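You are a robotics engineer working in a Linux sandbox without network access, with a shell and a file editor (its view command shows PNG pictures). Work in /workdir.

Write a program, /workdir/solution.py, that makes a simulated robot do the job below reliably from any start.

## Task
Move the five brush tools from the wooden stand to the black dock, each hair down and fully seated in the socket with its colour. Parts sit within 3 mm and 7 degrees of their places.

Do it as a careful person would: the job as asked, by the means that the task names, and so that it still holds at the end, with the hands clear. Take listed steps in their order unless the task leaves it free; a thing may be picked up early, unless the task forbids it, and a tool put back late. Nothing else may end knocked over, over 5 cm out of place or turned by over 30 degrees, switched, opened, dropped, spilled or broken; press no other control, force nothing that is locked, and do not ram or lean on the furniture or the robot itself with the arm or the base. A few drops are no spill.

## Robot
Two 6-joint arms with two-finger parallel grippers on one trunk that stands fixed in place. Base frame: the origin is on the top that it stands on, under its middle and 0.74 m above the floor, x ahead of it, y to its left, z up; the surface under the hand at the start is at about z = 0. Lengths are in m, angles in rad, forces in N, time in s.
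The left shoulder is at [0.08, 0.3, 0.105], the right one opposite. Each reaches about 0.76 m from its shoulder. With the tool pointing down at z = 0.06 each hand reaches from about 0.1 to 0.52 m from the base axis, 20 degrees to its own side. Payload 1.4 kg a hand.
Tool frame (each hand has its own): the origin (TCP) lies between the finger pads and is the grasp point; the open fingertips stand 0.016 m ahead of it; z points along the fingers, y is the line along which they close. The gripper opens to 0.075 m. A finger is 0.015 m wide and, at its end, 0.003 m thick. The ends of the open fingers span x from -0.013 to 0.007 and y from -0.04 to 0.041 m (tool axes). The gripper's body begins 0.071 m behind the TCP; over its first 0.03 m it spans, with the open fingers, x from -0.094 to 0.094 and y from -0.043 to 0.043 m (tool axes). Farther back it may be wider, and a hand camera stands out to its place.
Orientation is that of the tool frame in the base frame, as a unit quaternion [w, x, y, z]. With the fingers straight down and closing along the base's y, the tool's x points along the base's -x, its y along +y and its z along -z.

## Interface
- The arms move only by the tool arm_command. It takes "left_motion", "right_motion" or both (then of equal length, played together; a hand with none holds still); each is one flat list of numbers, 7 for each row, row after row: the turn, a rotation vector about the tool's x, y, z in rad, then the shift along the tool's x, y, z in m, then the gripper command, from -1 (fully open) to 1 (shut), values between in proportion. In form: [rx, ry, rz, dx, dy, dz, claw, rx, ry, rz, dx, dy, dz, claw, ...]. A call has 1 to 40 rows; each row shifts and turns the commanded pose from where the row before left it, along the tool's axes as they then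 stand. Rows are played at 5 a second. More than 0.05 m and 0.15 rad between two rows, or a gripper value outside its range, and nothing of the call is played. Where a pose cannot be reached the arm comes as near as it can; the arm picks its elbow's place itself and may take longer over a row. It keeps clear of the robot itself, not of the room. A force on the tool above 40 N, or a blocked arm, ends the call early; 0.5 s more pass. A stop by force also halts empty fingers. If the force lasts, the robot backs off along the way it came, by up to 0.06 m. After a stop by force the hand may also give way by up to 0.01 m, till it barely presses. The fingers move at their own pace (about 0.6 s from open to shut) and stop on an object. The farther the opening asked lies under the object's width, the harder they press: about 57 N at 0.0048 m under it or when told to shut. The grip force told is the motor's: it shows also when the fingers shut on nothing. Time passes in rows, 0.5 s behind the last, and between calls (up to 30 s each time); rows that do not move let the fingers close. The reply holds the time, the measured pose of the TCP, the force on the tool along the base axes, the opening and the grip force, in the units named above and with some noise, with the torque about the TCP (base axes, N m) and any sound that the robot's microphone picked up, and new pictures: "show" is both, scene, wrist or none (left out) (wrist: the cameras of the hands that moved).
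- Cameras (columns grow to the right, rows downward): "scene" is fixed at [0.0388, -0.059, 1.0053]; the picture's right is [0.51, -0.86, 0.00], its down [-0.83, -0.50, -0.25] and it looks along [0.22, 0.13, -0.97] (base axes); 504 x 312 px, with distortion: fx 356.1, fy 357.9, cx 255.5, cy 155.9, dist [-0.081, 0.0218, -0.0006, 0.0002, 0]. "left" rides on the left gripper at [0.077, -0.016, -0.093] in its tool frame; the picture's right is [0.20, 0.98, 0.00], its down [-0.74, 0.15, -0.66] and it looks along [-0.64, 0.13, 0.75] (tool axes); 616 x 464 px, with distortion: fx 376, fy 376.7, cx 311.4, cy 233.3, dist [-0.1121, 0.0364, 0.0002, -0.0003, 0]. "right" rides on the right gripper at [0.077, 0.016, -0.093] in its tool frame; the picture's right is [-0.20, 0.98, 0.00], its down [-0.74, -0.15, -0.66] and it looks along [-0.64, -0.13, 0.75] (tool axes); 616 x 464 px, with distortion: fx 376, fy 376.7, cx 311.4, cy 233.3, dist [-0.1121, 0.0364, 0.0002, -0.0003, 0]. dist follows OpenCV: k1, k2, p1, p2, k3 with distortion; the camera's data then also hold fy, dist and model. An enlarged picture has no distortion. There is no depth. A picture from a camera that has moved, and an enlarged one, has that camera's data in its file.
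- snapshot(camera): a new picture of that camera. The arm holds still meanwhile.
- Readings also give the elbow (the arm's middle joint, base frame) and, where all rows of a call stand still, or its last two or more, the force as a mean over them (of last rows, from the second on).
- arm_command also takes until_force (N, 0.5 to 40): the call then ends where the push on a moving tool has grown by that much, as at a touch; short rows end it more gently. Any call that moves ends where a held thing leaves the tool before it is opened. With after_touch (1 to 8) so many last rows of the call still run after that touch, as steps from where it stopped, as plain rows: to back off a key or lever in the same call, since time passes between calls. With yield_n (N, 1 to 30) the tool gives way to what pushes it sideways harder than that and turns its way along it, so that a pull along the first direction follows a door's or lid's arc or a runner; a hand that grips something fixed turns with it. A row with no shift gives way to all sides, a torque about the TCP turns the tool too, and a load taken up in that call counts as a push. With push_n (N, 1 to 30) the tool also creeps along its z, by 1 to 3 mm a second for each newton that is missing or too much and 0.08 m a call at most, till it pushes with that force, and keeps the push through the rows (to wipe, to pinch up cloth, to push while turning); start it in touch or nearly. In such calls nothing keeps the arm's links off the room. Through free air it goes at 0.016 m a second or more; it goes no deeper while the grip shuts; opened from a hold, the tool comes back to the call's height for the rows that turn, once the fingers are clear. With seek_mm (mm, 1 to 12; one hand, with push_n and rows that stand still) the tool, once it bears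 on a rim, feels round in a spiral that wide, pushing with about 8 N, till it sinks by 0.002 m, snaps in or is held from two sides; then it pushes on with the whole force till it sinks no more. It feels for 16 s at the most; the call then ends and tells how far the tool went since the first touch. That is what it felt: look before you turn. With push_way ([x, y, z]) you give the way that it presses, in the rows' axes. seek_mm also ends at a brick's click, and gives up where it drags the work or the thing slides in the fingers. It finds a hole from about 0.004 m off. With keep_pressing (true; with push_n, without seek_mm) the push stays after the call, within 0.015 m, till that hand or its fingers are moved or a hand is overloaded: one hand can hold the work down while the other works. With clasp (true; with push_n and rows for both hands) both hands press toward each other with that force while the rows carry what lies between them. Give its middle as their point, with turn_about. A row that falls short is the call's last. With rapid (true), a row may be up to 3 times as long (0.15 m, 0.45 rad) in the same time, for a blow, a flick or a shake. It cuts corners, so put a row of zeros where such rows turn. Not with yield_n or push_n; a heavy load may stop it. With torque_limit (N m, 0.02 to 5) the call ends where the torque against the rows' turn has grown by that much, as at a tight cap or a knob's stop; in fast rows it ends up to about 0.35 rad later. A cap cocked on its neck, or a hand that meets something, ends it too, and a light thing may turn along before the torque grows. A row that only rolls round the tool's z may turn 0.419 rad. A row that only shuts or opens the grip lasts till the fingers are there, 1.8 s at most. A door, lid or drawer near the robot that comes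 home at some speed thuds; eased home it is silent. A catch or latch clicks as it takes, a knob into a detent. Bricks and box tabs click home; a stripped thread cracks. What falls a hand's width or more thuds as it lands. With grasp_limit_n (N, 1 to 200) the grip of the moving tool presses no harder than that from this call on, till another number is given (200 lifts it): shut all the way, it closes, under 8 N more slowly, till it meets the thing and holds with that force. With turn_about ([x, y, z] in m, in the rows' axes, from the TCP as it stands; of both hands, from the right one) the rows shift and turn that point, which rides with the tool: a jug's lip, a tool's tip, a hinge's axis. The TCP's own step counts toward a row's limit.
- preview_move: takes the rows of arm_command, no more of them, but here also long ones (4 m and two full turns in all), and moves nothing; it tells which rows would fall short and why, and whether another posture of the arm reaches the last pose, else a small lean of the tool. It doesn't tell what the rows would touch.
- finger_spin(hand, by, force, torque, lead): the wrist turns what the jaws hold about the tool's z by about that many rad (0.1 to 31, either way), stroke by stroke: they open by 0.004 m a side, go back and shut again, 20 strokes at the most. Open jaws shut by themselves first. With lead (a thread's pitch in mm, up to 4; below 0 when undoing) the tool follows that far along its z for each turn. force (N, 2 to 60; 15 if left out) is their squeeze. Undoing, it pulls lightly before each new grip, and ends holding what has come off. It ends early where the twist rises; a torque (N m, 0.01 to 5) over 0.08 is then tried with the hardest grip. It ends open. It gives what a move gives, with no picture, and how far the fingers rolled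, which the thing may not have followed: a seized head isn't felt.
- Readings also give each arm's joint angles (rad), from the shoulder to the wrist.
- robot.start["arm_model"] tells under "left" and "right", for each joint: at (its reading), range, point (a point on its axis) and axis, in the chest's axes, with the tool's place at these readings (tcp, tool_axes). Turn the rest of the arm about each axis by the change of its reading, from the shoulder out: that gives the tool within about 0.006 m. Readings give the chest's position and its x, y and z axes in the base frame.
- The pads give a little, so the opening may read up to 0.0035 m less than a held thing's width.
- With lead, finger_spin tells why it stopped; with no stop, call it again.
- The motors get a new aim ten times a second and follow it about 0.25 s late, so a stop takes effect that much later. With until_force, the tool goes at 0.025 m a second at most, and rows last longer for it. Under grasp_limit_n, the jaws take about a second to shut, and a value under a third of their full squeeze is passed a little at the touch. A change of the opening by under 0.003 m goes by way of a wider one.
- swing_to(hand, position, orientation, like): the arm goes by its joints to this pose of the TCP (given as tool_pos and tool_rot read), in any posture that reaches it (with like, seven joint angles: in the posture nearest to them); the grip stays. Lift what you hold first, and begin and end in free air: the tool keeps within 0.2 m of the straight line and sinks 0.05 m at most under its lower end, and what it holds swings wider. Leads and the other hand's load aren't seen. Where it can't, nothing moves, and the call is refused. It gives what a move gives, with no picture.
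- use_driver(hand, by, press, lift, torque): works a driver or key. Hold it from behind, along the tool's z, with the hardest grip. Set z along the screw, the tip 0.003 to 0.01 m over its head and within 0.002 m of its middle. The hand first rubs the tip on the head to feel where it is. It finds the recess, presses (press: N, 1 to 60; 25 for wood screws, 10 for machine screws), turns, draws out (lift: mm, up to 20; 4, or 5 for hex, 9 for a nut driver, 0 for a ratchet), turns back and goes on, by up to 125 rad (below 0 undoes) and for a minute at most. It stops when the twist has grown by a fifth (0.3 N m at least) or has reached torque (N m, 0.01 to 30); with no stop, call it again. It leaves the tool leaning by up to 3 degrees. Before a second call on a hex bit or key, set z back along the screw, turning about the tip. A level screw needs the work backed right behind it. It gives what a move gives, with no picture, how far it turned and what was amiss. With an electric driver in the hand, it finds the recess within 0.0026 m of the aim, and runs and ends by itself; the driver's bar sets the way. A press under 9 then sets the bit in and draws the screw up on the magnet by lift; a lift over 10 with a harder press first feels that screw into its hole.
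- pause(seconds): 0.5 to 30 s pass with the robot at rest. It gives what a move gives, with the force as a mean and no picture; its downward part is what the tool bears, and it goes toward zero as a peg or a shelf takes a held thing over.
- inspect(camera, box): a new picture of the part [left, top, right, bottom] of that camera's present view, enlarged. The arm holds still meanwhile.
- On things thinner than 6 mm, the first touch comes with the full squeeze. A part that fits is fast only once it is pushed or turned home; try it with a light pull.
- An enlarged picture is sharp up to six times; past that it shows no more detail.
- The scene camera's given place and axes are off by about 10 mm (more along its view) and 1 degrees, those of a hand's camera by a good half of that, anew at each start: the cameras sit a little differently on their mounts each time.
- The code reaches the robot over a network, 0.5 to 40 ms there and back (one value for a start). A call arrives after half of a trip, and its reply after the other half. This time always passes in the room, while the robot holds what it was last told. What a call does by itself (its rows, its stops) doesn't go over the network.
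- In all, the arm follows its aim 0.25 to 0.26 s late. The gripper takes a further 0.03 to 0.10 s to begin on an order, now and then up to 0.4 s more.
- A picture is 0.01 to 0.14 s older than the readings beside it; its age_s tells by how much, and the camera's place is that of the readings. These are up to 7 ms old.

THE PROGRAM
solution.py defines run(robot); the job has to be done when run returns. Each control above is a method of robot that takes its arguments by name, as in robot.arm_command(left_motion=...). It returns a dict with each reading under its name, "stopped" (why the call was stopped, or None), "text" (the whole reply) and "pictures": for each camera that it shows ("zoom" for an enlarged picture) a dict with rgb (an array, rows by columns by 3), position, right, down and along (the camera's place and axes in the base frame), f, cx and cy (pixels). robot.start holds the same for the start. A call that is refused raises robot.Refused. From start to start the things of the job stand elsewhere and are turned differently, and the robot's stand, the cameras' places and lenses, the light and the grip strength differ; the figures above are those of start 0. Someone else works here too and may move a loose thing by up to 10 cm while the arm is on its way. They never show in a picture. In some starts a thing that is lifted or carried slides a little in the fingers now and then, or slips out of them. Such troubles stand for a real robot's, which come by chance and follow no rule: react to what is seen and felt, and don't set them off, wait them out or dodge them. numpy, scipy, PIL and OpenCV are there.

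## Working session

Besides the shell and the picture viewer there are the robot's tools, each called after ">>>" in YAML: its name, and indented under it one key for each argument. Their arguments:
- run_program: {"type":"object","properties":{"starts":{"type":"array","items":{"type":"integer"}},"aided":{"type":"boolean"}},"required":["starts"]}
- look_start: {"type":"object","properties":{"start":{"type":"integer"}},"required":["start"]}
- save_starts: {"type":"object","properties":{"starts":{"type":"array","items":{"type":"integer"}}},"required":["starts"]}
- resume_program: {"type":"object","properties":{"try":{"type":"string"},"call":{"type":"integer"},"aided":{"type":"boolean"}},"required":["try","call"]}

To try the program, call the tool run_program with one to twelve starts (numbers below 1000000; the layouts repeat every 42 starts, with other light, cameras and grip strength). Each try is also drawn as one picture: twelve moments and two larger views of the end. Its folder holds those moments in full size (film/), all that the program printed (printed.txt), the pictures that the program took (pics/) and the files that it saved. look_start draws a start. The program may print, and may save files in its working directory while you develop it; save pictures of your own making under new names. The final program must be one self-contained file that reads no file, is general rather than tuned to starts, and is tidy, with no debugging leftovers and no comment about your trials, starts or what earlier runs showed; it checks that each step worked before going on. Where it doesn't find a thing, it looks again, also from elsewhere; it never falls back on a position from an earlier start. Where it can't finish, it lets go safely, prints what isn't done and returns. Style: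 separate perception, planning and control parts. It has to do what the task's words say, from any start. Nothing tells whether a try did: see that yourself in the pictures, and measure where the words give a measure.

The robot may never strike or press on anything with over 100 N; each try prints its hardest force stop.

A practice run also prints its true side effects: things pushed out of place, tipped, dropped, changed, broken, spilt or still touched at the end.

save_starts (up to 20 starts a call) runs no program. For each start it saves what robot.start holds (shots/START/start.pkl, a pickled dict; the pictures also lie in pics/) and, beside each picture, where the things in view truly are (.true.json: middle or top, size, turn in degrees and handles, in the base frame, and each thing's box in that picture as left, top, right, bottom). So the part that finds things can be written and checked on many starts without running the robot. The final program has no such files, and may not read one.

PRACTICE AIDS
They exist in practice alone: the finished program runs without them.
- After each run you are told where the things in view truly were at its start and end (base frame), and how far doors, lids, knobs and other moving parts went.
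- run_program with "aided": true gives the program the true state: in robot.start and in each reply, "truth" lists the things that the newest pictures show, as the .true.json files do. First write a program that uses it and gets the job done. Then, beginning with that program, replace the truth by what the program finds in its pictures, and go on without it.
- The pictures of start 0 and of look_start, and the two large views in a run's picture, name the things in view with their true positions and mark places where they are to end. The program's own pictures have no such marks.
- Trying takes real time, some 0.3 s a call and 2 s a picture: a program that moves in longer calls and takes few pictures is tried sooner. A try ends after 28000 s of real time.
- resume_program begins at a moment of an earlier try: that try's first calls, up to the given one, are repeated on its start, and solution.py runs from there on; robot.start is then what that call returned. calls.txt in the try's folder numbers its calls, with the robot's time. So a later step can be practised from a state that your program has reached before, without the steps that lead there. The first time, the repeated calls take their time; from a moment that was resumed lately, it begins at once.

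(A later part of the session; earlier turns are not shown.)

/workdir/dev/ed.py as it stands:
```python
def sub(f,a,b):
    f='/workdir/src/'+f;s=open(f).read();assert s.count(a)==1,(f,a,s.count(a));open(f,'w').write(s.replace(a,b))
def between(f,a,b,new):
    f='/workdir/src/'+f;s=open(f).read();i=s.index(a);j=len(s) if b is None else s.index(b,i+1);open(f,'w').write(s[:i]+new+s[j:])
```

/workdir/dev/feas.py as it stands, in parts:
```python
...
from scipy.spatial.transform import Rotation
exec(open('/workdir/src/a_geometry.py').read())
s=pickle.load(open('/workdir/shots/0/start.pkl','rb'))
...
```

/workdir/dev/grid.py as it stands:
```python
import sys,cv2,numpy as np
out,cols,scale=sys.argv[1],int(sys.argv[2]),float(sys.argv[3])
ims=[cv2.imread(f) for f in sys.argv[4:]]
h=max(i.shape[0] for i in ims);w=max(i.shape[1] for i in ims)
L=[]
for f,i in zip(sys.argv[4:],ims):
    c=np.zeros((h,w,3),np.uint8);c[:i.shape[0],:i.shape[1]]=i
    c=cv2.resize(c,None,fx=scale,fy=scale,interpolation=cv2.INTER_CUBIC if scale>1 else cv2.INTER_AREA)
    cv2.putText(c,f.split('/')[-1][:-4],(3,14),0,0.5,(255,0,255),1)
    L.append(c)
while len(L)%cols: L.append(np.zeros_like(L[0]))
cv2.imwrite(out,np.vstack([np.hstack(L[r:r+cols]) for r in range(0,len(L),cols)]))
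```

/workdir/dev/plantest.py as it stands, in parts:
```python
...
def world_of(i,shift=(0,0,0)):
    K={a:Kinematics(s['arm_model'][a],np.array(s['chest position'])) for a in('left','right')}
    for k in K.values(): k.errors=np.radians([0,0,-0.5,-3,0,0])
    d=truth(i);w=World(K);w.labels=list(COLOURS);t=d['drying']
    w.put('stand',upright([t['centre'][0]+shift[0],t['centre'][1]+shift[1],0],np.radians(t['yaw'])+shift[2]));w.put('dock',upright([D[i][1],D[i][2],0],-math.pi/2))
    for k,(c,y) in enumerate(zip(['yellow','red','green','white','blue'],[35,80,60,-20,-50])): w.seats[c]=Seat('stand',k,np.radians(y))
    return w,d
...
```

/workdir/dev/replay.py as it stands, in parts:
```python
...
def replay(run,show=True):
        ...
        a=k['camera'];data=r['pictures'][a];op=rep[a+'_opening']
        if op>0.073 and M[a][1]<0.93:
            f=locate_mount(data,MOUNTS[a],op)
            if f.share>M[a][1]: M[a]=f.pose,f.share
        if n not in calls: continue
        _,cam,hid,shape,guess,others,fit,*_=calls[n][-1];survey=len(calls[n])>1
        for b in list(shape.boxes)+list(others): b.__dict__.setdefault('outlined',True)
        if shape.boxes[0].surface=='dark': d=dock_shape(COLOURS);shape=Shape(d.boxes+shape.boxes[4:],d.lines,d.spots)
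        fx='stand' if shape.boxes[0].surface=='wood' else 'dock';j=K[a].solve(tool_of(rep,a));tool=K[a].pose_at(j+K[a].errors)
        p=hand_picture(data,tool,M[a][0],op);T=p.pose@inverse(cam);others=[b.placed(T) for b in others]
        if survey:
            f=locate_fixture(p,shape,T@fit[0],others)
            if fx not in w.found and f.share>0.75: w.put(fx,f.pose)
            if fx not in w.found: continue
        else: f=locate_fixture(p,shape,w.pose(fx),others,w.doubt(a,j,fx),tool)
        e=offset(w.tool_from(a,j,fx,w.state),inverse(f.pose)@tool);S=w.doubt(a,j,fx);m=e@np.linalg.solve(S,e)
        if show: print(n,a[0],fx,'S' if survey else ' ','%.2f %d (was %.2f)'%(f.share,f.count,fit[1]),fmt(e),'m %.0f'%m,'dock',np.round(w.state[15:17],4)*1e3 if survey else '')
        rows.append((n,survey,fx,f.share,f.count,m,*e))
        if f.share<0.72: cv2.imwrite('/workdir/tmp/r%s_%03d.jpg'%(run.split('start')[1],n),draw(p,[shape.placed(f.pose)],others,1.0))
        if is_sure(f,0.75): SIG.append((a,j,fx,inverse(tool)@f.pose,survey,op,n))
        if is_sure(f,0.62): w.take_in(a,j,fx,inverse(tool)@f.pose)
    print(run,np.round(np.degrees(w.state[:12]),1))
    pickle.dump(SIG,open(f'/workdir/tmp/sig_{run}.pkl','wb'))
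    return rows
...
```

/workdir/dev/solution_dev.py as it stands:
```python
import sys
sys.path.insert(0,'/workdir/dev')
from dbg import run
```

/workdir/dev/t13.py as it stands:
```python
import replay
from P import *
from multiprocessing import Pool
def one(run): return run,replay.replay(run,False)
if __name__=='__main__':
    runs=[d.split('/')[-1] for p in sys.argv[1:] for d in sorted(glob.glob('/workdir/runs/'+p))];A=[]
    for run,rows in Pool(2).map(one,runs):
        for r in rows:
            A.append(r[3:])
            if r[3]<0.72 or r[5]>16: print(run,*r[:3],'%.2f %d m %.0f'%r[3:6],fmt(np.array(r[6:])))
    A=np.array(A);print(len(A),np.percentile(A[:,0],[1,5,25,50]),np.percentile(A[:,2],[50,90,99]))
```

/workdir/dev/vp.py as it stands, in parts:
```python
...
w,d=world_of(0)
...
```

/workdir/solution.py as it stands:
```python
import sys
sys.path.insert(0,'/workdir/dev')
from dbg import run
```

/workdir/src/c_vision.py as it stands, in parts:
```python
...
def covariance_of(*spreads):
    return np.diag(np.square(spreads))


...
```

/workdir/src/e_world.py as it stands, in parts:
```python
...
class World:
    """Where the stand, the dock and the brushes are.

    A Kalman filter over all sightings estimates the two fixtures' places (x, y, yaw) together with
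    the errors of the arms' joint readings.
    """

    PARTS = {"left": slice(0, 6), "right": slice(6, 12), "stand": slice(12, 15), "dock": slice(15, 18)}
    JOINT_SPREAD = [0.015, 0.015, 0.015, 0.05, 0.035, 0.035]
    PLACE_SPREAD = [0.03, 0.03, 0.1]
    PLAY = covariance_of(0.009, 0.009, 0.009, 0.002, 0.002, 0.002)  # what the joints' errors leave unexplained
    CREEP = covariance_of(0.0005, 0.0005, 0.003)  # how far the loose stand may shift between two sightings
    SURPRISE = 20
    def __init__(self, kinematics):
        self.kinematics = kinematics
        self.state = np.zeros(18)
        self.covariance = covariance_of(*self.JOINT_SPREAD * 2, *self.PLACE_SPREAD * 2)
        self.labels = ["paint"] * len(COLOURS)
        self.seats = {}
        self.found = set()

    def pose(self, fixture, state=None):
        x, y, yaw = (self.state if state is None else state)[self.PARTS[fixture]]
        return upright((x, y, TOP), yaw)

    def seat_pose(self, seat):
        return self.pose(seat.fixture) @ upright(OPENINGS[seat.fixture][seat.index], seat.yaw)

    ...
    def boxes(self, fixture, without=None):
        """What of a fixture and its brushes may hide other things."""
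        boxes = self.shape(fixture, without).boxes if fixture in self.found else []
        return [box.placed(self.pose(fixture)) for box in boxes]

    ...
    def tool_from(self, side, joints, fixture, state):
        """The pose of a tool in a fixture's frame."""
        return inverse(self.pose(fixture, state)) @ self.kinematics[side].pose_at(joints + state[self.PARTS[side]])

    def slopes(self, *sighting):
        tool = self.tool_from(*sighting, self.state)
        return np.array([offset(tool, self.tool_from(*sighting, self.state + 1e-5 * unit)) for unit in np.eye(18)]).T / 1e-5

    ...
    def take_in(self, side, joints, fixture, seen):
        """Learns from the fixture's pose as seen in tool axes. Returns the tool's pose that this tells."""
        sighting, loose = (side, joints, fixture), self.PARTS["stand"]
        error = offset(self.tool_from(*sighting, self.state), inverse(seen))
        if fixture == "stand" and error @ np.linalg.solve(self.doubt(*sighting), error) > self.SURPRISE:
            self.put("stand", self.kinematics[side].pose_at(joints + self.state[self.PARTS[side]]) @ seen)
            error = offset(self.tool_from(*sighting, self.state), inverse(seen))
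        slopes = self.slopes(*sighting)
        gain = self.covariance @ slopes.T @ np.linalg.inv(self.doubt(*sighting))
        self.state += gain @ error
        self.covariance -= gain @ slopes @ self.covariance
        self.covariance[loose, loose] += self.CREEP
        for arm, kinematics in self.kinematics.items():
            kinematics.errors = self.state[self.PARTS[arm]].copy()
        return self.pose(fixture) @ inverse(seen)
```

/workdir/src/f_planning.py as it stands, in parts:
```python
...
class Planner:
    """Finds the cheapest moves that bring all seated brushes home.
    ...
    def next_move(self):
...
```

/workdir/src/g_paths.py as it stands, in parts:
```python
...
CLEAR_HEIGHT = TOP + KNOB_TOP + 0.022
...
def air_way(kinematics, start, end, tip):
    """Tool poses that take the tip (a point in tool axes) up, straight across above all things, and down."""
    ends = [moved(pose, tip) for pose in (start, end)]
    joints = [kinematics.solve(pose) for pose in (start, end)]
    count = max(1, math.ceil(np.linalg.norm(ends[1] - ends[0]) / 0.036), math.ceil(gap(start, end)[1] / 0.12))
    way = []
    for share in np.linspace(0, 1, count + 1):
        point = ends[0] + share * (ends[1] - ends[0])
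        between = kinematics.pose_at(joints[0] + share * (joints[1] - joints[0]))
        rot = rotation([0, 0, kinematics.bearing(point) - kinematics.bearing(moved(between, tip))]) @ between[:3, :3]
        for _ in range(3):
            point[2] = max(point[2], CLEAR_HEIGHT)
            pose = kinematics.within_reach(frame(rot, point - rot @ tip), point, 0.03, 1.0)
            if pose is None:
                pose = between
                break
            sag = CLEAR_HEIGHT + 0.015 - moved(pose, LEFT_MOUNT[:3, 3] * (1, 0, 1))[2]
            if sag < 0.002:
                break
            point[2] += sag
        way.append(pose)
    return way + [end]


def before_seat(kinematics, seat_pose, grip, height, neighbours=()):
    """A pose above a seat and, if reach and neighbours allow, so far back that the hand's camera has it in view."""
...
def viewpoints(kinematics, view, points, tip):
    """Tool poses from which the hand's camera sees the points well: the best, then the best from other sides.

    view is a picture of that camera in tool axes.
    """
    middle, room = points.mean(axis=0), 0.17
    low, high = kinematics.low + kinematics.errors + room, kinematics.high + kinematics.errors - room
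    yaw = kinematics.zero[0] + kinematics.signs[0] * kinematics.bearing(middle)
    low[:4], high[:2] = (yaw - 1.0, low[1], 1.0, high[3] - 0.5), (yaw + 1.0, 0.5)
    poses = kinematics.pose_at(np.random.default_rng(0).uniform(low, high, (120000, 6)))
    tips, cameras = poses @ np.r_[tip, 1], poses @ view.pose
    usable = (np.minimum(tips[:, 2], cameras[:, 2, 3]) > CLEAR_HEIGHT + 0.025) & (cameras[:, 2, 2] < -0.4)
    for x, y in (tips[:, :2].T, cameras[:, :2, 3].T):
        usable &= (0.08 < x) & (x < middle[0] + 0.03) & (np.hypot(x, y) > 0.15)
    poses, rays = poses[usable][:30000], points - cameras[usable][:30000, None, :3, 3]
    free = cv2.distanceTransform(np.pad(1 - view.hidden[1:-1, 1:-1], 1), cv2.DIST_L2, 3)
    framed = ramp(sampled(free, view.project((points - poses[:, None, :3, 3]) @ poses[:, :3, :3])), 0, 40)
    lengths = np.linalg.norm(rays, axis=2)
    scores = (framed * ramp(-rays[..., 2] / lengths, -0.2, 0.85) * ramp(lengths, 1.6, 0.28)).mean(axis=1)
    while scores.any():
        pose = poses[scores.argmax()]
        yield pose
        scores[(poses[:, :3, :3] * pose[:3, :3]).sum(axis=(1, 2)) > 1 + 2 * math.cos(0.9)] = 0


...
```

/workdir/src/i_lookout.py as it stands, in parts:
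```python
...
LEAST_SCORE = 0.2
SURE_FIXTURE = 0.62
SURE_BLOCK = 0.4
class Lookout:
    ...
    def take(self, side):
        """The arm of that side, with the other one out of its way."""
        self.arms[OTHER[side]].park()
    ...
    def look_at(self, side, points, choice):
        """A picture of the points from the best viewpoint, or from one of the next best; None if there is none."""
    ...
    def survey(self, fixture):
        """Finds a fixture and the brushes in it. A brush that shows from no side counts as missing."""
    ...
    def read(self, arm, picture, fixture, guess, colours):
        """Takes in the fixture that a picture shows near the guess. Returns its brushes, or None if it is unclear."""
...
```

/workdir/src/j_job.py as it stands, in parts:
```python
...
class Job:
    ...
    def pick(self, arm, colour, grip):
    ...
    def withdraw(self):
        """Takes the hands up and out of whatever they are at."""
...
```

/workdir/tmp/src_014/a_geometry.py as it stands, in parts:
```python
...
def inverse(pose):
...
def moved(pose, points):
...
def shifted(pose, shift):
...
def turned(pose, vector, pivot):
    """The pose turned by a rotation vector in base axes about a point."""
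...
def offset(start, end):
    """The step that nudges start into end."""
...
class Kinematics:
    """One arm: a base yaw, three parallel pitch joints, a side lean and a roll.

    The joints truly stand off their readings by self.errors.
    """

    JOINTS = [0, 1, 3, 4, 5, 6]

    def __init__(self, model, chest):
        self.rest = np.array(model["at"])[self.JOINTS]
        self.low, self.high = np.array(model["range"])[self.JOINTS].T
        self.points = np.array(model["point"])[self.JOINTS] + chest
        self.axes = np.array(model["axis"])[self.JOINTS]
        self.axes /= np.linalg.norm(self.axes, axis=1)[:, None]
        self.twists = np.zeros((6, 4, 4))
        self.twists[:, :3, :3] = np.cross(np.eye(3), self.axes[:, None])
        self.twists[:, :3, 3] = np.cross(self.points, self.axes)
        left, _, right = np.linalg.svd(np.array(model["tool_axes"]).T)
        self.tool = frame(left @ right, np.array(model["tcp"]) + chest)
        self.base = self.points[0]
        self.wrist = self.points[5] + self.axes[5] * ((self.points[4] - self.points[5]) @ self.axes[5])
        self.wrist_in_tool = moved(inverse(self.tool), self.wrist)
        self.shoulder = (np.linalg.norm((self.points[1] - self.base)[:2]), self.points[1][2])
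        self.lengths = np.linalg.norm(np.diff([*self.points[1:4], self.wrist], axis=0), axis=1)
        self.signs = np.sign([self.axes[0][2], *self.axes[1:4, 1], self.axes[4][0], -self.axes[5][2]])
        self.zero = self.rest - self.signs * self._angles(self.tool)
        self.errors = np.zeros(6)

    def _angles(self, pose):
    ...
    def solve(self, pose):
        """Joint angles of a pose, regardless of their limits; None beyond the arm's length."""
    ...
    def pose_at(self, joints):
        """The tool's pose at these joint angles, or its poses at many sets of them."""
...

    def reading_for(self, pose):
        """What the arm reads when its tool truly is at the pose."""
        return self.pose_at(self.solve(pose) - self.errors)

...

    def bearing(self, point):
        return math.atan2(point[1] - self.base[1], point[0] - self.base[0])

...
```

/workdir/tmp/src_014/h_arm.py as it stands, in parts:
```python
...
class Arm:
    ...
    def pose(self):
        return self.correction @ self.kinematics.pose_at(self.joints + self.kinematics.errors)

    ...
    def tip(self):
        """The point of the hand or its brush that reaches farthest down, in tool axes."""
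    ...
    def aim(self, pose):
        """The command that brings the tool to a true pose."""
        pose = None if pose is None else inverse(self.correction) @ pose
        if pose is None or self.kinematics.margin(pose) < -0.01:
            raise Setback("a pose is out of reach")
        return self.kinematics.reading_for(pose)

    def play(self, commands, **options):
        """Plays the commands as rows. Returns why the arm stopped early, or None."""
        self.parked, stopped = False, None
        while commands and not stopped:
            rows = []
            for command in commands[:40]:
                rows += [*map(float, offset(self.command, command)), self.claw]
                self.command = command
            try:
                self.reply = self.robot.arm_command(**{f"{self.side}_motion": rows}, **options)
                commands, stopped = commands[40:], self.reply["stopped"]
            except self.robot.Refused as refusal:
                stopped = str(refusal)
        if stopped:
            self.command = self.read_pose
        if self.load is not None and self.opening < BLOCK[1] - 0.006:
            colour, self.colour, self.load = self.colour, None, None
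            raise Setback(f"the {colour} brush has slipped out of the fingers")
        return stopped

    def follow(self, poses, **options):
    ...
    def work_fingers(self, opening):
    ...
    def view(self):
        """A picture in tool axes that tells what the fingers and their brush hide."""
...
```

```bash
cd /workdir/dev; python3 - <<'E'
from ed import *
f='a_geometry.py'
sub(f,'''    The joints truly stand off their readings by self.errors.
''','''    It truly stands off its readings by self.errors: six of the joints, then a turn and a shift of its base.
''')
sub(f,'        self.errors = np.zeros(6)\n','''        self.calibrate(np.zeros(12))

    def calibrate(self, errors):
        self.errors, self.into = errors, inverse(self.footing(errors))

    def footing(self, errors):
        return shifted(turned(np.eye(4), errors[6:9], self.base), errors[9:])
''')
between(f,'    def reading_for(','    def bearing','''    def true_pose(self, joints, errors=None):
        """Where the tool truly is at these joint readings."""
        errors = self.errors if errors is None else errors
        return self.footing(errors) @ self.pose_at(joints + errors[:6])

    def joints_for(self, pose):
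        """What the joints read when the tool truly is at the pose."""
        joints = self.solve(self.into @ pose)
        return None if joints is None else joints - self.errors[:6]

    def margin(self, pose):
        """How far, in rad, a true pose keeps from the joint limits and from a stretched elbow."""
        joints = self.joints_for(pose)
        if joints is None:
            return -1.0
        bend = (joints[2] + self.errors[2] - self.zero[2]) * self.signs[2]
        return min((joints - self.low).min(), (self.high - joints).min(), (bend - 0.3) / 2.5)

''')
f='h_arm.py'
sub(f,'self.correction @ self.kinematics.pose_at(self.joints + self.kinematics.errors)','self.correction @ self.kinematics.true_pose(self.joints)')
sub(f,'return self.kinematics.reading_for(pose)','return self.kinematics.pose_at(self.kinematics.joints_for(pose))')
f='e_world.py'
between(f,'    PARTS =','        self.labels','''    PARTS = {"left": slice(0, 12), "right": slice(12, 24), "stand": slice(24, 27), "dock": slice(27, 30)}
    ARM_SPREAD = [0.012, 0.015, 0.015, 0.05, 0.03, 0.04, 0.006, 0.012, 0.002, 0.012, 0.003, 0.004]
    PLACE_SPREAD = [0.03, 0.03, 0.1]
    PLAY = covariance_of(0.007, 0.007, 0.007, 0.0016, 0.0016, 0.0016)  # what the arms' errors leave unexplained
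    CREEP = covariance_of(0.0005, 0.0005, 0.003)  # how far the loose stand may shift between two sightings
    SURPRISE = 25

    def __init__(self, kinematics):
        self.kinematics = kinematics
        self.covariance = covariance_of(*self.ARM_SPREAD * 2, *self.PLACE_SPREAD * 2)
        self.state = np.zeros(len(self.covariance))
''')
sub(f,"the errors of the arms' joint readings.","the errors of the arms' readings.")
sub(f,'self.kinematics[side].pose_at(joints + state[self.PARTS[side]])','self.kinematics[side].true_pose(joints, state[self.PARTS[side]])')
sub(f,'''        return np.array([offset(tool, self.tool_from(*sighting, self.state + 1e-5 * unit)) for unit in np.eye(18)]).T / 1e-5''','''        trials = self.state + 1e-5 * np.eye(len(self.state))
        return np.array([offset(tool, self.tool_from(*sighting, trial)) for trial in trials]).T / 1e-5''')
sub(f,'self.kinematics[side].pose_at(joints + self.state[self.PARTS[side]]) @ seen','self.kinematics[side].true_pose(joints) @ seen')
sub(f,'kinematics.errors = self.state[self.PARTS[arm]].copy()','kinematics.calibrate(self.state[self.PARTS[arm]].copy())')
f='g_paths.py'
sub(f,'''    joints = [kinematics.solve(pose) for pose in (start, end)]
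''','''    joints = [kinematics.joints_for(pose) for pose in (start, end)]
''')
sub(f,'between = kinematics.pose_at(joints[0]','between = kinematics.true_pose(joints[0]')
between(f,'    middle, room =','    for x, y in (tips','''    middle, room = points.mean(axis=0), 0.17
    low, high = kinematics.low + room, kinematics.high - room
    yaw = kinematics.zero[0] + kinematics.signs[0] * kinematics.bearing(middle)
    low[:5] = yaw - 1.0, low[1], 1.0, high[3] - 0.5, kinematics.zero[4] - 0.65
    high[[0, 1, 4]] = yaw + 1.0, 0.5, kinematics.zero[4] + 0.65
    joints = np.random.default_rng(0).uniform(low, high, (120000, 6))
    poses = kinematics.true_pose(joints)
    tips, cameras, wrists = poses @ np.r_[tip, 1], poses @ view.pose, poses @ np.r_[kinematics.wrist_in_tool, 1]
    yaws = kinematics.signs[0] * (joints[:, 0] - kinematics.zero[0])
    ahead = (wrists[:, 0] - kinematics.base[0]) * np.cos(yaws) + (wrists[:, 1] - kinematics.base[1]) * np.sin(yaws)
    usable = (np.minimum(tips[:, 2], cameras[:, 2, 3]) > CLEAR_HEIGHT + 0.025) & (cameras[:, 2, 2] < -0.4) & (ahead > 0.08)
''')
s=open('replay.py').read()
s=s.replace("K[a].pose_at(j+K[a].errors)","K[a].true_pose(j)").replace("w.state[15:17]","w.state[27:29]").replace("np.round(np.degrees(w.state[:12]),1)","np.round(w.state[:24]*([57.3]*9+[1e3]*3+[57.3]*9+[1e3]*3),1).tolist() if show else ''")
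open('replay.py','w').write(s)
s=open('plantest.py').read()
s=s.replace("k.errors=np.radians([0,0,-0.5,-3,0,0])","k.calibrate(np.r_[np.radians([0,0,-0.5,-2,0,0]),np.zeros(6)])")
open('plantest.py','w').write(s)
E
python3 vp.py | cut -c1-230; python3 t13.py '015*' '014*' | grep -v "^01[45]_start[0-9]* $"
```

```text
0.36 0.74/29/[0.19 0.13 0.3 ]/q6  1.7 0.61/25/[0.29 0.28 0.35]/q6 -1.9 0.67/56/[0.24 0.37 0.19]/q6 -1.5 0.51/40/[0.19 0.13 0.22]/q6  0.8
0 stand 1.00/28/[0.22 0.18 0.26]/q6  1.7 0.87/18/[0.28 0.22 0.24]/q6 -1.7 | dock 1.00/29/[ 0.16 -0.12  0.26]/q6  1.7 0.93/40/[ 0.28 -0.22  0.2 ]/q6 -1.3 0.3
3 stand 1.00/25/[0.31 0.14 0.27]/q6  1.5 1.00/35/[0.34 0.23 0.24]/q6 -1.3 | dock 1.00/28/[ 0.21 -0.16  0.26]/q6  1.7 1.00/39/[ 0.29 -0.29  0.2 ]/q6 -1.3 0.3
6 stand 0.80/17/[0.21 0.13 0.22]/q6  1.8 0.93/36/[0.19 0.15 0.22]/q6  0.8 | dock 1.00/28/[ 0.25 -0.16  0.26]/q6  1.9 1.00/42/[ 0.29 -0.31  0.2 ]/q6 -1.3 0.3
9 stand 1.00/31/[0.21 0.06 0.27]/q6  1.8 0.93/34/[0.28 0.19 0.28]/q6 -1.8 | dock 1.00/28/[ 0.25 -0.23  0.29]/q6  1.7 1.00/33/[ 0.26 -0.37  0.25]/q6 -1.6 0.3
12 stand 1.00/31/[0.25 0.16 0.31]/q6  1.7 0.93/30/[0.31 0.22 0.31]/q6 -1.8 | dock 1.00/26/[ 0.26 -0.17  0.26]/q6  1.9 1.00/34/[ 0.27 -0.32  0.25]/q6 -1.6 0.3
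15 stand 0.80/32/[0.18 0.13 0.19]/q6  1.8 0.73/15/[0.2  0.17 0.22]/q6 -1.6 | dock 1.00/27/[ 0.21 -0.11  0.26]/q6  1.9 1.00/41/[ 0.29 -0.25  0.2 ]/q6 -1.3 0.3
18 stand 1.00/15/[0.2  0.06 0.25]/q6  1.8 0.93/23/[0.2  0.1  0.24]/q6 -1.7 | dock 1.00/28/[ 0.25 -0.25  0.29]/q6  1.7 1.00/38/[ 0.26 -0.39  0.22]/q6 -1.8 0.3
21 stand 0.93/13/[0.21 0.16 0.28]/q6  1.8 0.93/39/[0.25 0.22 0.21]/q6 -1.6 | dock 1.00/28/[ 0.22 -0.17  0.26]/q6  1.7 1.00/34/[ 0.27 -0.3   0.25]/q6 -1.6 0.3
24 stand 1.00/26/[0.26 0.15 0.31]/q6  1.8 0.93/24/[0.29 0.2  0.24]/q6 -1.7 | dock 1.00/27/[ 0.25 -0.15  0.26]/q6  1.9 1.00/41/[ 0.29 -0.31  0.2 ]/q6 -1.3 0.3
27 stand 0.93/18/[0.29 0.12 0.33]/q6 -1.9 0.93/23/[0.28 0.14 0.25]/q6  1.8 | dock 1.00/28/[ 0.22 -0.17  0.26]/q6  1.7 1.00/33/[ 0.27 -0.3   0.25]/q6 -1.6 0.3
30 stand 1.00/35/[0.21 0.17 0.29]/q6  1.4 0.93/20/[0.32 0.22 0.25]/q6 -1.8 | dock 1.00/28/[ 0.24 -0.15  0.26]/q6  1.9 1.00/42/[ 0.29 -0.3   0.2 ]/q6 -1.3 0.3
33 stand 0.87/12/[0.2  0.04 0.28]/q6  1.8 0.93/32/[0.23 0.12 0.28]/q6 -1.8 | dock 1.00/25/[ 0.27 -0.19  0.26]/q6  1.9 1.00/33/[ 0.27 -0.34  0.25]/q6 -1.6 0.3
36 stand 0.93/31/[0.18 0.09 0.26]/q6 -1.5 0.87/10/[0.18 0.05 0.27]/q6  1.7 | dock 0.93/10/[ 0.25 -0.23  0.28]/q6  1.8 0.93/37/[ 0.19 -0.15  0.22]/q6  1.5 0.3
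39 stand 0.93/25/[0.26 0.08 0.26]/q6  1.0 0.93/28/[0.24 0.13 0.23]/q6 -1.8 | dock 1.00/32/[ 0.25 -0.23  0.29]/q6  1.4 1.00/35/[ 0.26 -0.37  0.25]/q6 -1.6 0.3
015_start10 115 False dock 0.69 190 m 1 [-0.2 -0.1 -0.1  0.3  0.1 -1.1]
015_start14 148 False dock 0.67 193 m 0 [-0.   0.1  0.1 -0.4 -0.6 -0.3]
015_start7 9 True stand 0.91 199 m 29 [ 0.7 -0.3 -3.7 -5.5 -4.1 -3.7]
015_start7 11 True stand 0.80 225 m 28 [ 0.   1.6 -1.4 -2.7  3.5  6.6]
015_start7 27 True stand 0.95 323 m 62 [ 2.8 -2.2  1.4 -5.4 -3.7 12.4]
015_start7 101 False dock 0.70 133 m 1 [ 0.1  0.1 -0.   1.5  1.1 -0.5]
015_start8 98 False dock 0.70 125 m 1 [ 0.   0.1 -0.1  1.6  0.5 -0.4]
015_start8 120 False dock 0.62 210 m 1 [ 0.3 -0.3  0.1  0.8  0.  -0.2]
015_start8 123 True dock 0.86 217 m 27 [-0.8 -0.7 -0.6  4.7 -4.3 -6.5]
015_start9 18 False stand 0.67 160 m 3 [ 0.2  0.6  0.3  2.2 -0.6  0.9]
015_start9 130 False dock 0.71 130 m 1 [-0.2  0.1 -0.1  1.   0.   0.1]
014_start4 173 False dock 0.52 65 m 11 [-0.3 -0.5 -0.  -4.4  1.9 -1.2]
014_start4 266 True stand 0.99 204 m 18 [ 1.2  0.1 -0.4 -0.8 -0.1 -4.8]
294 [0.67 0.75 0.85 0.9 ] [ 0.86  3.9  26.83]
```

```bash
cd /workdir/dev; python3 - <<'E'
from ed import *
sub('h_arm.py','''            colour, self.colour, self.load = self.colour, None, None
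''','''            colour, self.colour, self.load = self.colour, None, None
            self.work_fingers(BLOCK[1])
''')
sub('i_lookout.py','SURE_FIXTURE = 0.62','SURE_FIXTURE = 0.56')
sub('g_paths.py','(x < middle[0] + 0.03)','(x < max(0.28, middle[0] + 0.03))')
E
cat > exp_drop.py <<'E'
"""Practice only: lets brushes go along the carry path and photographs where they land."""
import dbg,P
from P import *
def work(robot):
    job=P.Job(robot);L=job.lookout;w=job.world;out=[]
    for f in('stand','dock'): L.survey(f)
    rng=np.random.default_rng(int(abs(w.state[24])*1e5))
    for k in range(5):
        try:
            m=P.Planner(w,{s:a.mount for s,a in job.arms.items()},[]).next_move()
            if m is None: break
            arm=L.take(m.side);job.pick(arm,m.colour,m.grip)
            end=before_seat(arm.kinematics,w.seat_pose(m.target),inverse(arm.load),HOVER+0.004,w.boxes(m.target.fixture))
            start,arm.correction=arm.pose,np.eye(4);way=air_way(arm.kinematics,start,end,arm.tip);n=rng.integers(1,len(way)+1)
            arm.follow(way[:n]);tip=moved(arm.pose,arm.tip);arm.colour=arm.load=None;arm.work_fingers(0.05);arm.play([arm.command]*5)
            pts=np.array([(tip[0]+x,tip[1]+y,0.02) for x in(-.1,-.05,0,.05,.1) for y in(-.1,-.05,0,.05,.1)])
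            for c in range(3):
                side='left' if tip[1]>0 else 'right';a=job.arms[side];p=L.look_at(side,pts,c)
                if p is None: continue
                r=dbg.REC[-1][2];tr=[t for t in r.get('truth',[]) if t['name'].startswith(m.colour)]
                out.append(dict(colour=m.colour,tip=tip,data=r['pictures'][side],tool=a.pose,mount=a.mount,op=a.opening,truth=tr,all=r.get('truth'),seats=dict(w.seats),state=w.state.copy(),n=dbg.CUR['n']))
                cv2.imwrite('d%d_%d.jpg'%(k,c),r['pictures'][side]['rgb'][:,:,::-1])
            tr=[t for o in out if o['colour']==m.colour for t in o['truth']]
            print(m.colour,'%d/%d'%(n,len(way)),np.round(tip,2),*([tr[-1]['centre'],tr[-1]['tilt'],tr[-1]['foot_top_z']] if tr else ['unseen']))
        except P.Setback as e: print(e);job.withdraw()
    pickle.dump(out,open('drops.pkl','wb'))
def run(robot):
    P.run=work;dbg.run(robot)
E
printf "import sys\nsys.path.insert(0,'/workdir/dev')\nfrom exp_drop import run\n" > ../solution.py
```

```text
(no output)
```

>>> run_program:
  starts: [11,13,16,17,20,23]
  aided: true

```text
start 11: the program ran to its end; ended at 286 s after 120 calls; force stops 0; side effects: none; picture: runs/016_start11/film.png
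truly, at the start (base frame, m): yellow brush tool middle [0.273, 0.201, 0.071], turned -45.0 degrees; blue brush tool middle [0.23, 0.079, 0.071], turned -130.0 degrees; red brush tool middle [0.286, 0.128, 0.071], turned 0.0 degrees; white brush tool middle [0.216, 0.153, 0.071], turned -100.0 degrees; green brush tool middle [0.3, 0.054, 0.071], turned -20.0 degrees; leaflet middle [0.584, -0.23, 0.133], turned -89.0 degrees; drying stand middle [0.255, 0.122, 0.041], turned -80.0 degrees
truly, at the end (base frame, m): yellow brush tool middle [0.465, -0.095, 0.014], turned 19.0 degrees; blue brush tool middle [0.17, -0.001, 0.014], turned -111.0 degrees; red brush tool middle [0.345, -0.109, 0.014], turned 172.0 degrees; white brush tool middle [0.252, 0.12, 0.1], turned -15.0 degrees; green brush tool middle [0.151, -0.053, 0.014], turned -149.0 degrees; drying stand middle [0.255, 0.122, 0.041], turned -80.0 degrees
yellow 7/12 [0.28 0.   0.14] [0.465, -0.095, 0.014] 90 [0.0, 0.028]
blue 8/23 [ 0.22 -0.05  0.14] [0.17, -0.001, 0.014] 90 [0.0, 0.028]
red 11/16 [ 0.28 -0.01  0.15] [0.345, -0.109, 0.014] 90 [0.0, 0.028]
green 6/13 [ 0.26 -0.08  0.15] [0.151, -0.053, 0.014] 90 [0.0, 0.028]
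white 7/27 [0.23 0.04 0.14] [0.252, 0.12, 0.1] 90 [0.082, 0.118]
real 343 s setbacks 0

start 13: the program ran to its end; ended at 238 s after 103 calls; force stops 0; side effects: none; picture: runs/016_start13/film.png
truly, at the start (base frame, m): yellow brush tool middle [0.224, 0.111, 0.071], turned -65.0 degrees; blue brush tool middle [0.142, 0.011, 0.071], turned -150.0 degrees; red brush tool middle [0.212, 0.037, 0.071], turned -20.0 degrees; white brush tool middle [0.155, 0.085, 0.071], turned -120.0 degrees; green brush tool middle [0.199, -0.037, 0.071], turned -40.0 degrees; leaflet middle [0.583, -0.114, 0.133], turned -73.0 degrees; drying stand middle [0.18, 0.042, 0.041], turned -100.0 degrees
truly, at the end (base frame, m): yellow brush tool middle [0.342, 0.066, 0.014], turned -1.0 degrees; blue brush tool middle [0.154, -0.356, 0.014], turned -88.0 degrees; red brush tool middle [0.415, -0.033, 0.014], turned 73.0 degrees; white brush tool middle [0.189, -0.252, 0.018], turned -146.0 degrees; green brush tool middle [0.161, -0.183, 0.014], turned 7.0 degrees; leaflet middle [0.583, -0.114, 0.133], turned -73.0 degrees; drying stand middle [0.18, 0.042, 0.041], turned -100.0 degrees
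yellow 6/12 [ 0.25 -0.06  0.15] [0.342, 0.066, 0.014] 90 [0.0, 0.028]
red 9/13 [ 0.22 -0.08  0.14] [0.415, -0.033, 0.014] 90 [0.0, 0.028]
green 6/10 [ 0.25 -0.2   0.14] [0.161, -0.183, 0.014] 90 [0.0, 0.028]
white 21/24 [ 0.27 -0.26  0.14] [0.186, -0.255, 0.018] 90 [0.0, 0.036]
blue 17/20 [ 0.21 -0.26  0.14] [0.154, -0.356, 0.014] 90 [0.0, 0.028]
real 298 s setbacks 0

start 16: the program ran to its end; ended at 244 s after 107 calls; force stops 0; side effects: none; picture: runs/016_start16/film.png
truly, at the start (base frame, m): yellow brush tool middle [0.388, 0.306, 0.071], turned -58.0 degrees; blue brush tool middle [0.319, 0.196, 0.071], turned -143.0 degrees; red brush tool middle [0.385, 0.231, 0.071], turned -13.0 degrees; white brush tool middle [0.322, 0.271, 0.071], turned -113.0 degrees; green brush tool middle [0.381, 0.156, 0.071], turned -33.0 degrees; drying stand middle [0.353, 0.232, 0.041], turned -93.0 degrees; leaflet middle [0.589, 0.065, 0.133], turned -103.0 degrees
truly, at the end (base frame, m): yellow brush tool middle [0.181, 0.282, 0.014], turned 15.0 degrees; blue brush tool middle [0.589, -0.278, 0.014], turned -101.0 degrees; red brush tool middle [0.462, -0.007, 0.022], turned -13.0 degrees; white brush tool middle [0.214, 0.279, 0.019], turned 26.0 degrees; green brush tool middle [0.421, 0.025, 0.018], turned 91.0 degrees; drying stand middle [0.353, 0.232, 0.041], turned -93.0 degrees; leaflet middle [0.59, 0.065, 0.133], turned -103.0 degrees
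yellow 10/11 [0.28 0.01 0.15] [0.227, 0.273, 0.014] 90 [0.0, 0.028]
red 6/14 [0.34 0.17 0.15] [0.461, -0.007, 0.022] 90 [0.0, 0.045]
white 2/26 [0.32 0.25 0.15] [0.214, 0.279, 0.019] 91 [0.0, 0.038]
blue 16/21 [ 0.29 -0.04  0.15] [0.589, -0.278, 0.014] 90 [0.0, 0.028]
green 5/11 [0.34 0.07 0.15] [0.421, 0.025, 0.018] 90 [0.0, 0.036]
real 293 s setbacks 0

start 17: the program ran to its end; ended at 245 s after 110 calls; force stops 0; side effects: none; picture: runs/016_start17/film.png
truly, at the start (base frame, m): yellow brush tool middle [0.444, 0.204, 0.071], turned -80.0 degrees; blue brush tool middle [0.339, 0.13, 0.071], turned -165.0 degrees; red brush tool middle [0.413, 0.136, 0.071], turned -35.0 degrees; white brush tool middle [0.371, 0.197, 0.071], turned -135.0 degrees; green brush tool middle [0.381, 0.068, 0.071], turned -55.0 degrees; drying stand middle [0.384, 0.15, 0.041], turned -115.0 degrees; leaflet middle [0.666, -0.074, 0.133], turned -89.0 degrees
truly, at the end (base frame, m): yellow brush tool middle [0.322, -0.057, 0.091], turned -89.0 degrees; blue brush tool middle [0.308, -0.266, 0.018], turned 15.0 degrees; red brush tool middle [0.395, 0.05, 0.092], turned -57.0 degrees; white brush tool middle [0.085, 0.156, 0.014], turned -129.0 degrees; green brush tool middle [0.275, -0.193, 0.051], turned -100.0 degrees; drying stand middle [0.384, 0.15, 0.041], turned -115.0 degrees
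green 10/10 [ 0.28 -0.19  0.1 ] [0.275, -0.193, 0.051] 9 [-0.002, 0.105]
white 3/22 [0.38 0.18 0.15] [0.085, 0.156, 0.014] 90 [0.0, 0.028]
yellow 11/11 [ 0.33 -0.08  0.09] [0.322, -0.057, 0.091] 49 [0.043, 0.139]
red 4/10 [0.39 0.08 0.14] [0.395, 0.05, 0.092] 56 [0.047, 0.136]
blue 17/18 [ 0.28 -0.25  0.15] [0.308, -0.266, 0.018] 90 [0.004, 0.032]
real 307 s setbacks 0

start 20: the program ran to its end; ended at 245 s after 111 calls; force stops 0; side effects: none; picture: runs/016_start20/film.png
truly, at the start (base frame, m): yellow brush tool middle [0.369, 0.222, 0.071], turned -37.0 degrees; blue brush tool middle [0.342, 0.096, 0.071], turned -122.0 degrees; red brush tool middle [0.392, 0.151, 0.071], turned 8.0 degrees; white brush tool middle [0.319, 0.167, 0.071], turned -92.0 degrees; green brush tool middle [0.414, 0.079, 0.071], turned -12.0 degrees; drying stand middle [0.361, 0.141, 0.041], turned -72.0 degrees; leaflet middle [0.613, -0.084, 0.133], turned -85.0 degrees
truly, at the end (base frame, m): yellow brush tool middle [0.186, -0.323, 0.014], turned 28.0 degrees; blue brush tool middle [0.08, 0.108, 0.014], turned -105.0 degrees; red brush tool middle [0.147, 0.159, 0.018], turned -13.0 degrees; green brush tool middle [0.458, -0.059, 0.018], turned -82.0 degrees; drying stand middle [0.361, 0.141, 0.041], turned -72.0 degrees; leaflet middle [0.613, -0.084, 0.133], turned -85.0 degrees
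yellow 10/11 [ 0.32 -0.07  0.15] [0.186, -0.323, 0.014] 90 [0.0, 0.028]
white 11/16 [ 0.29 -0.17  0.14] [0.083, -0.105, 0.014] 90 [0.0, 0.028]
red 3/17 [0.39 0.13 0.15] [0.147, 0.159, 0.018] 90 [0.0, 0.036]
green 10/14 [ 0.31 -0.12  0.14] [0.458, -0.059, 0.018] 90 [0.0, 0.036]
blue 9/14 [ 0.33 -0.17  0.15] [0.08, 0.108, 0.014] 90 [0.0, 0.028]
real 305 s setbacks 0

start 23: the program ran to its end; ended at 253 s after 106 calls; force stops 0; side effects: none; picture: runs/016_start23/film.png
truly, at the start (base frame, m): yellow brush tool middle [0.254, 0.146, 0.071], turned -25.0 degrees; blue brush tool middle [0.254, 0.017, 0.071], turned -110.0 degrees; red brush tool middle [0.291, 0.081, 0.071], turned 20.0 degrees; white brush tool middle [0.217, 0.082, 0.071], turned -80.0 degrees; green brush tool middle [0.328, 0.016, 0.071], turned 0.0 degrees; leaflet middle [0.659, -0.18, 0.133], turned -76.0 degrees; drying stand middle [0.263, 0.065, 0.041], turned -60.0 degrees
truly, at the end (base frame, m): yellow brush tool middle [0.121, 0.024, 0.014], turned 53.0 degrees; blue brush tool middle [0.227, -0.494, 0.018], turned 172.0 degrees; red brush tool middle [0.36, 0.198, 0.014], turned -60.0 degrees; white brush tool middle [0.488, 0.088, 0.014], turned -72.0 degrees; green brush tool middle [0.275, -0.14, 0.048], turned -115.0 degrees; drying stand middle [0.263, 0.065, 0.041], turned -60.0 degrees; leaflet middle [0.659, -0.18, 0.133], turned -76.0 degrees
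yellow 2/13 [0.26 0.11 0.14] [0.121, 0.024, 0.014] 90 [0.0, 0.028]
red 4/13 [ 0.31 -0.    0.14] [0.36, 0.198, 0.014] 90 [0.0, 0.028]
green 9/16 [ 0.33 -0.19  0.14] [0.275, -0.14, 0.048] 157 [-0.006, 0.103]
white 5/27 [0.24 0.01 0.14] [0.488, 0.088, 0.014] 90 [0.0, 0.028]
blue 21/26 [ 0.32 -0.24  0.15] [0.227, -0.494, 0.018] 90 [0.0, 0.036]
real 320 s setbacks 0
```

```bash
cd /workdir; cp dev/solution_dev.py solution.py; python3 dev/grid.py tmp/g.png 3 0.85 runs/016_start11/d4_0.jpg runs/016_start13/d3_0.jpg runs/016_start16/d4_1.jpg runs/016_start17/d4_0.jpg runs/016_start17/d3_0.jpg runs/016_start20/d4_0.jpg runs/016_start23/d4_0.jpg runs/016_start13/d4_2.jpg runs/016_start11/d3_1.jpg
```

```text
(no output)
```

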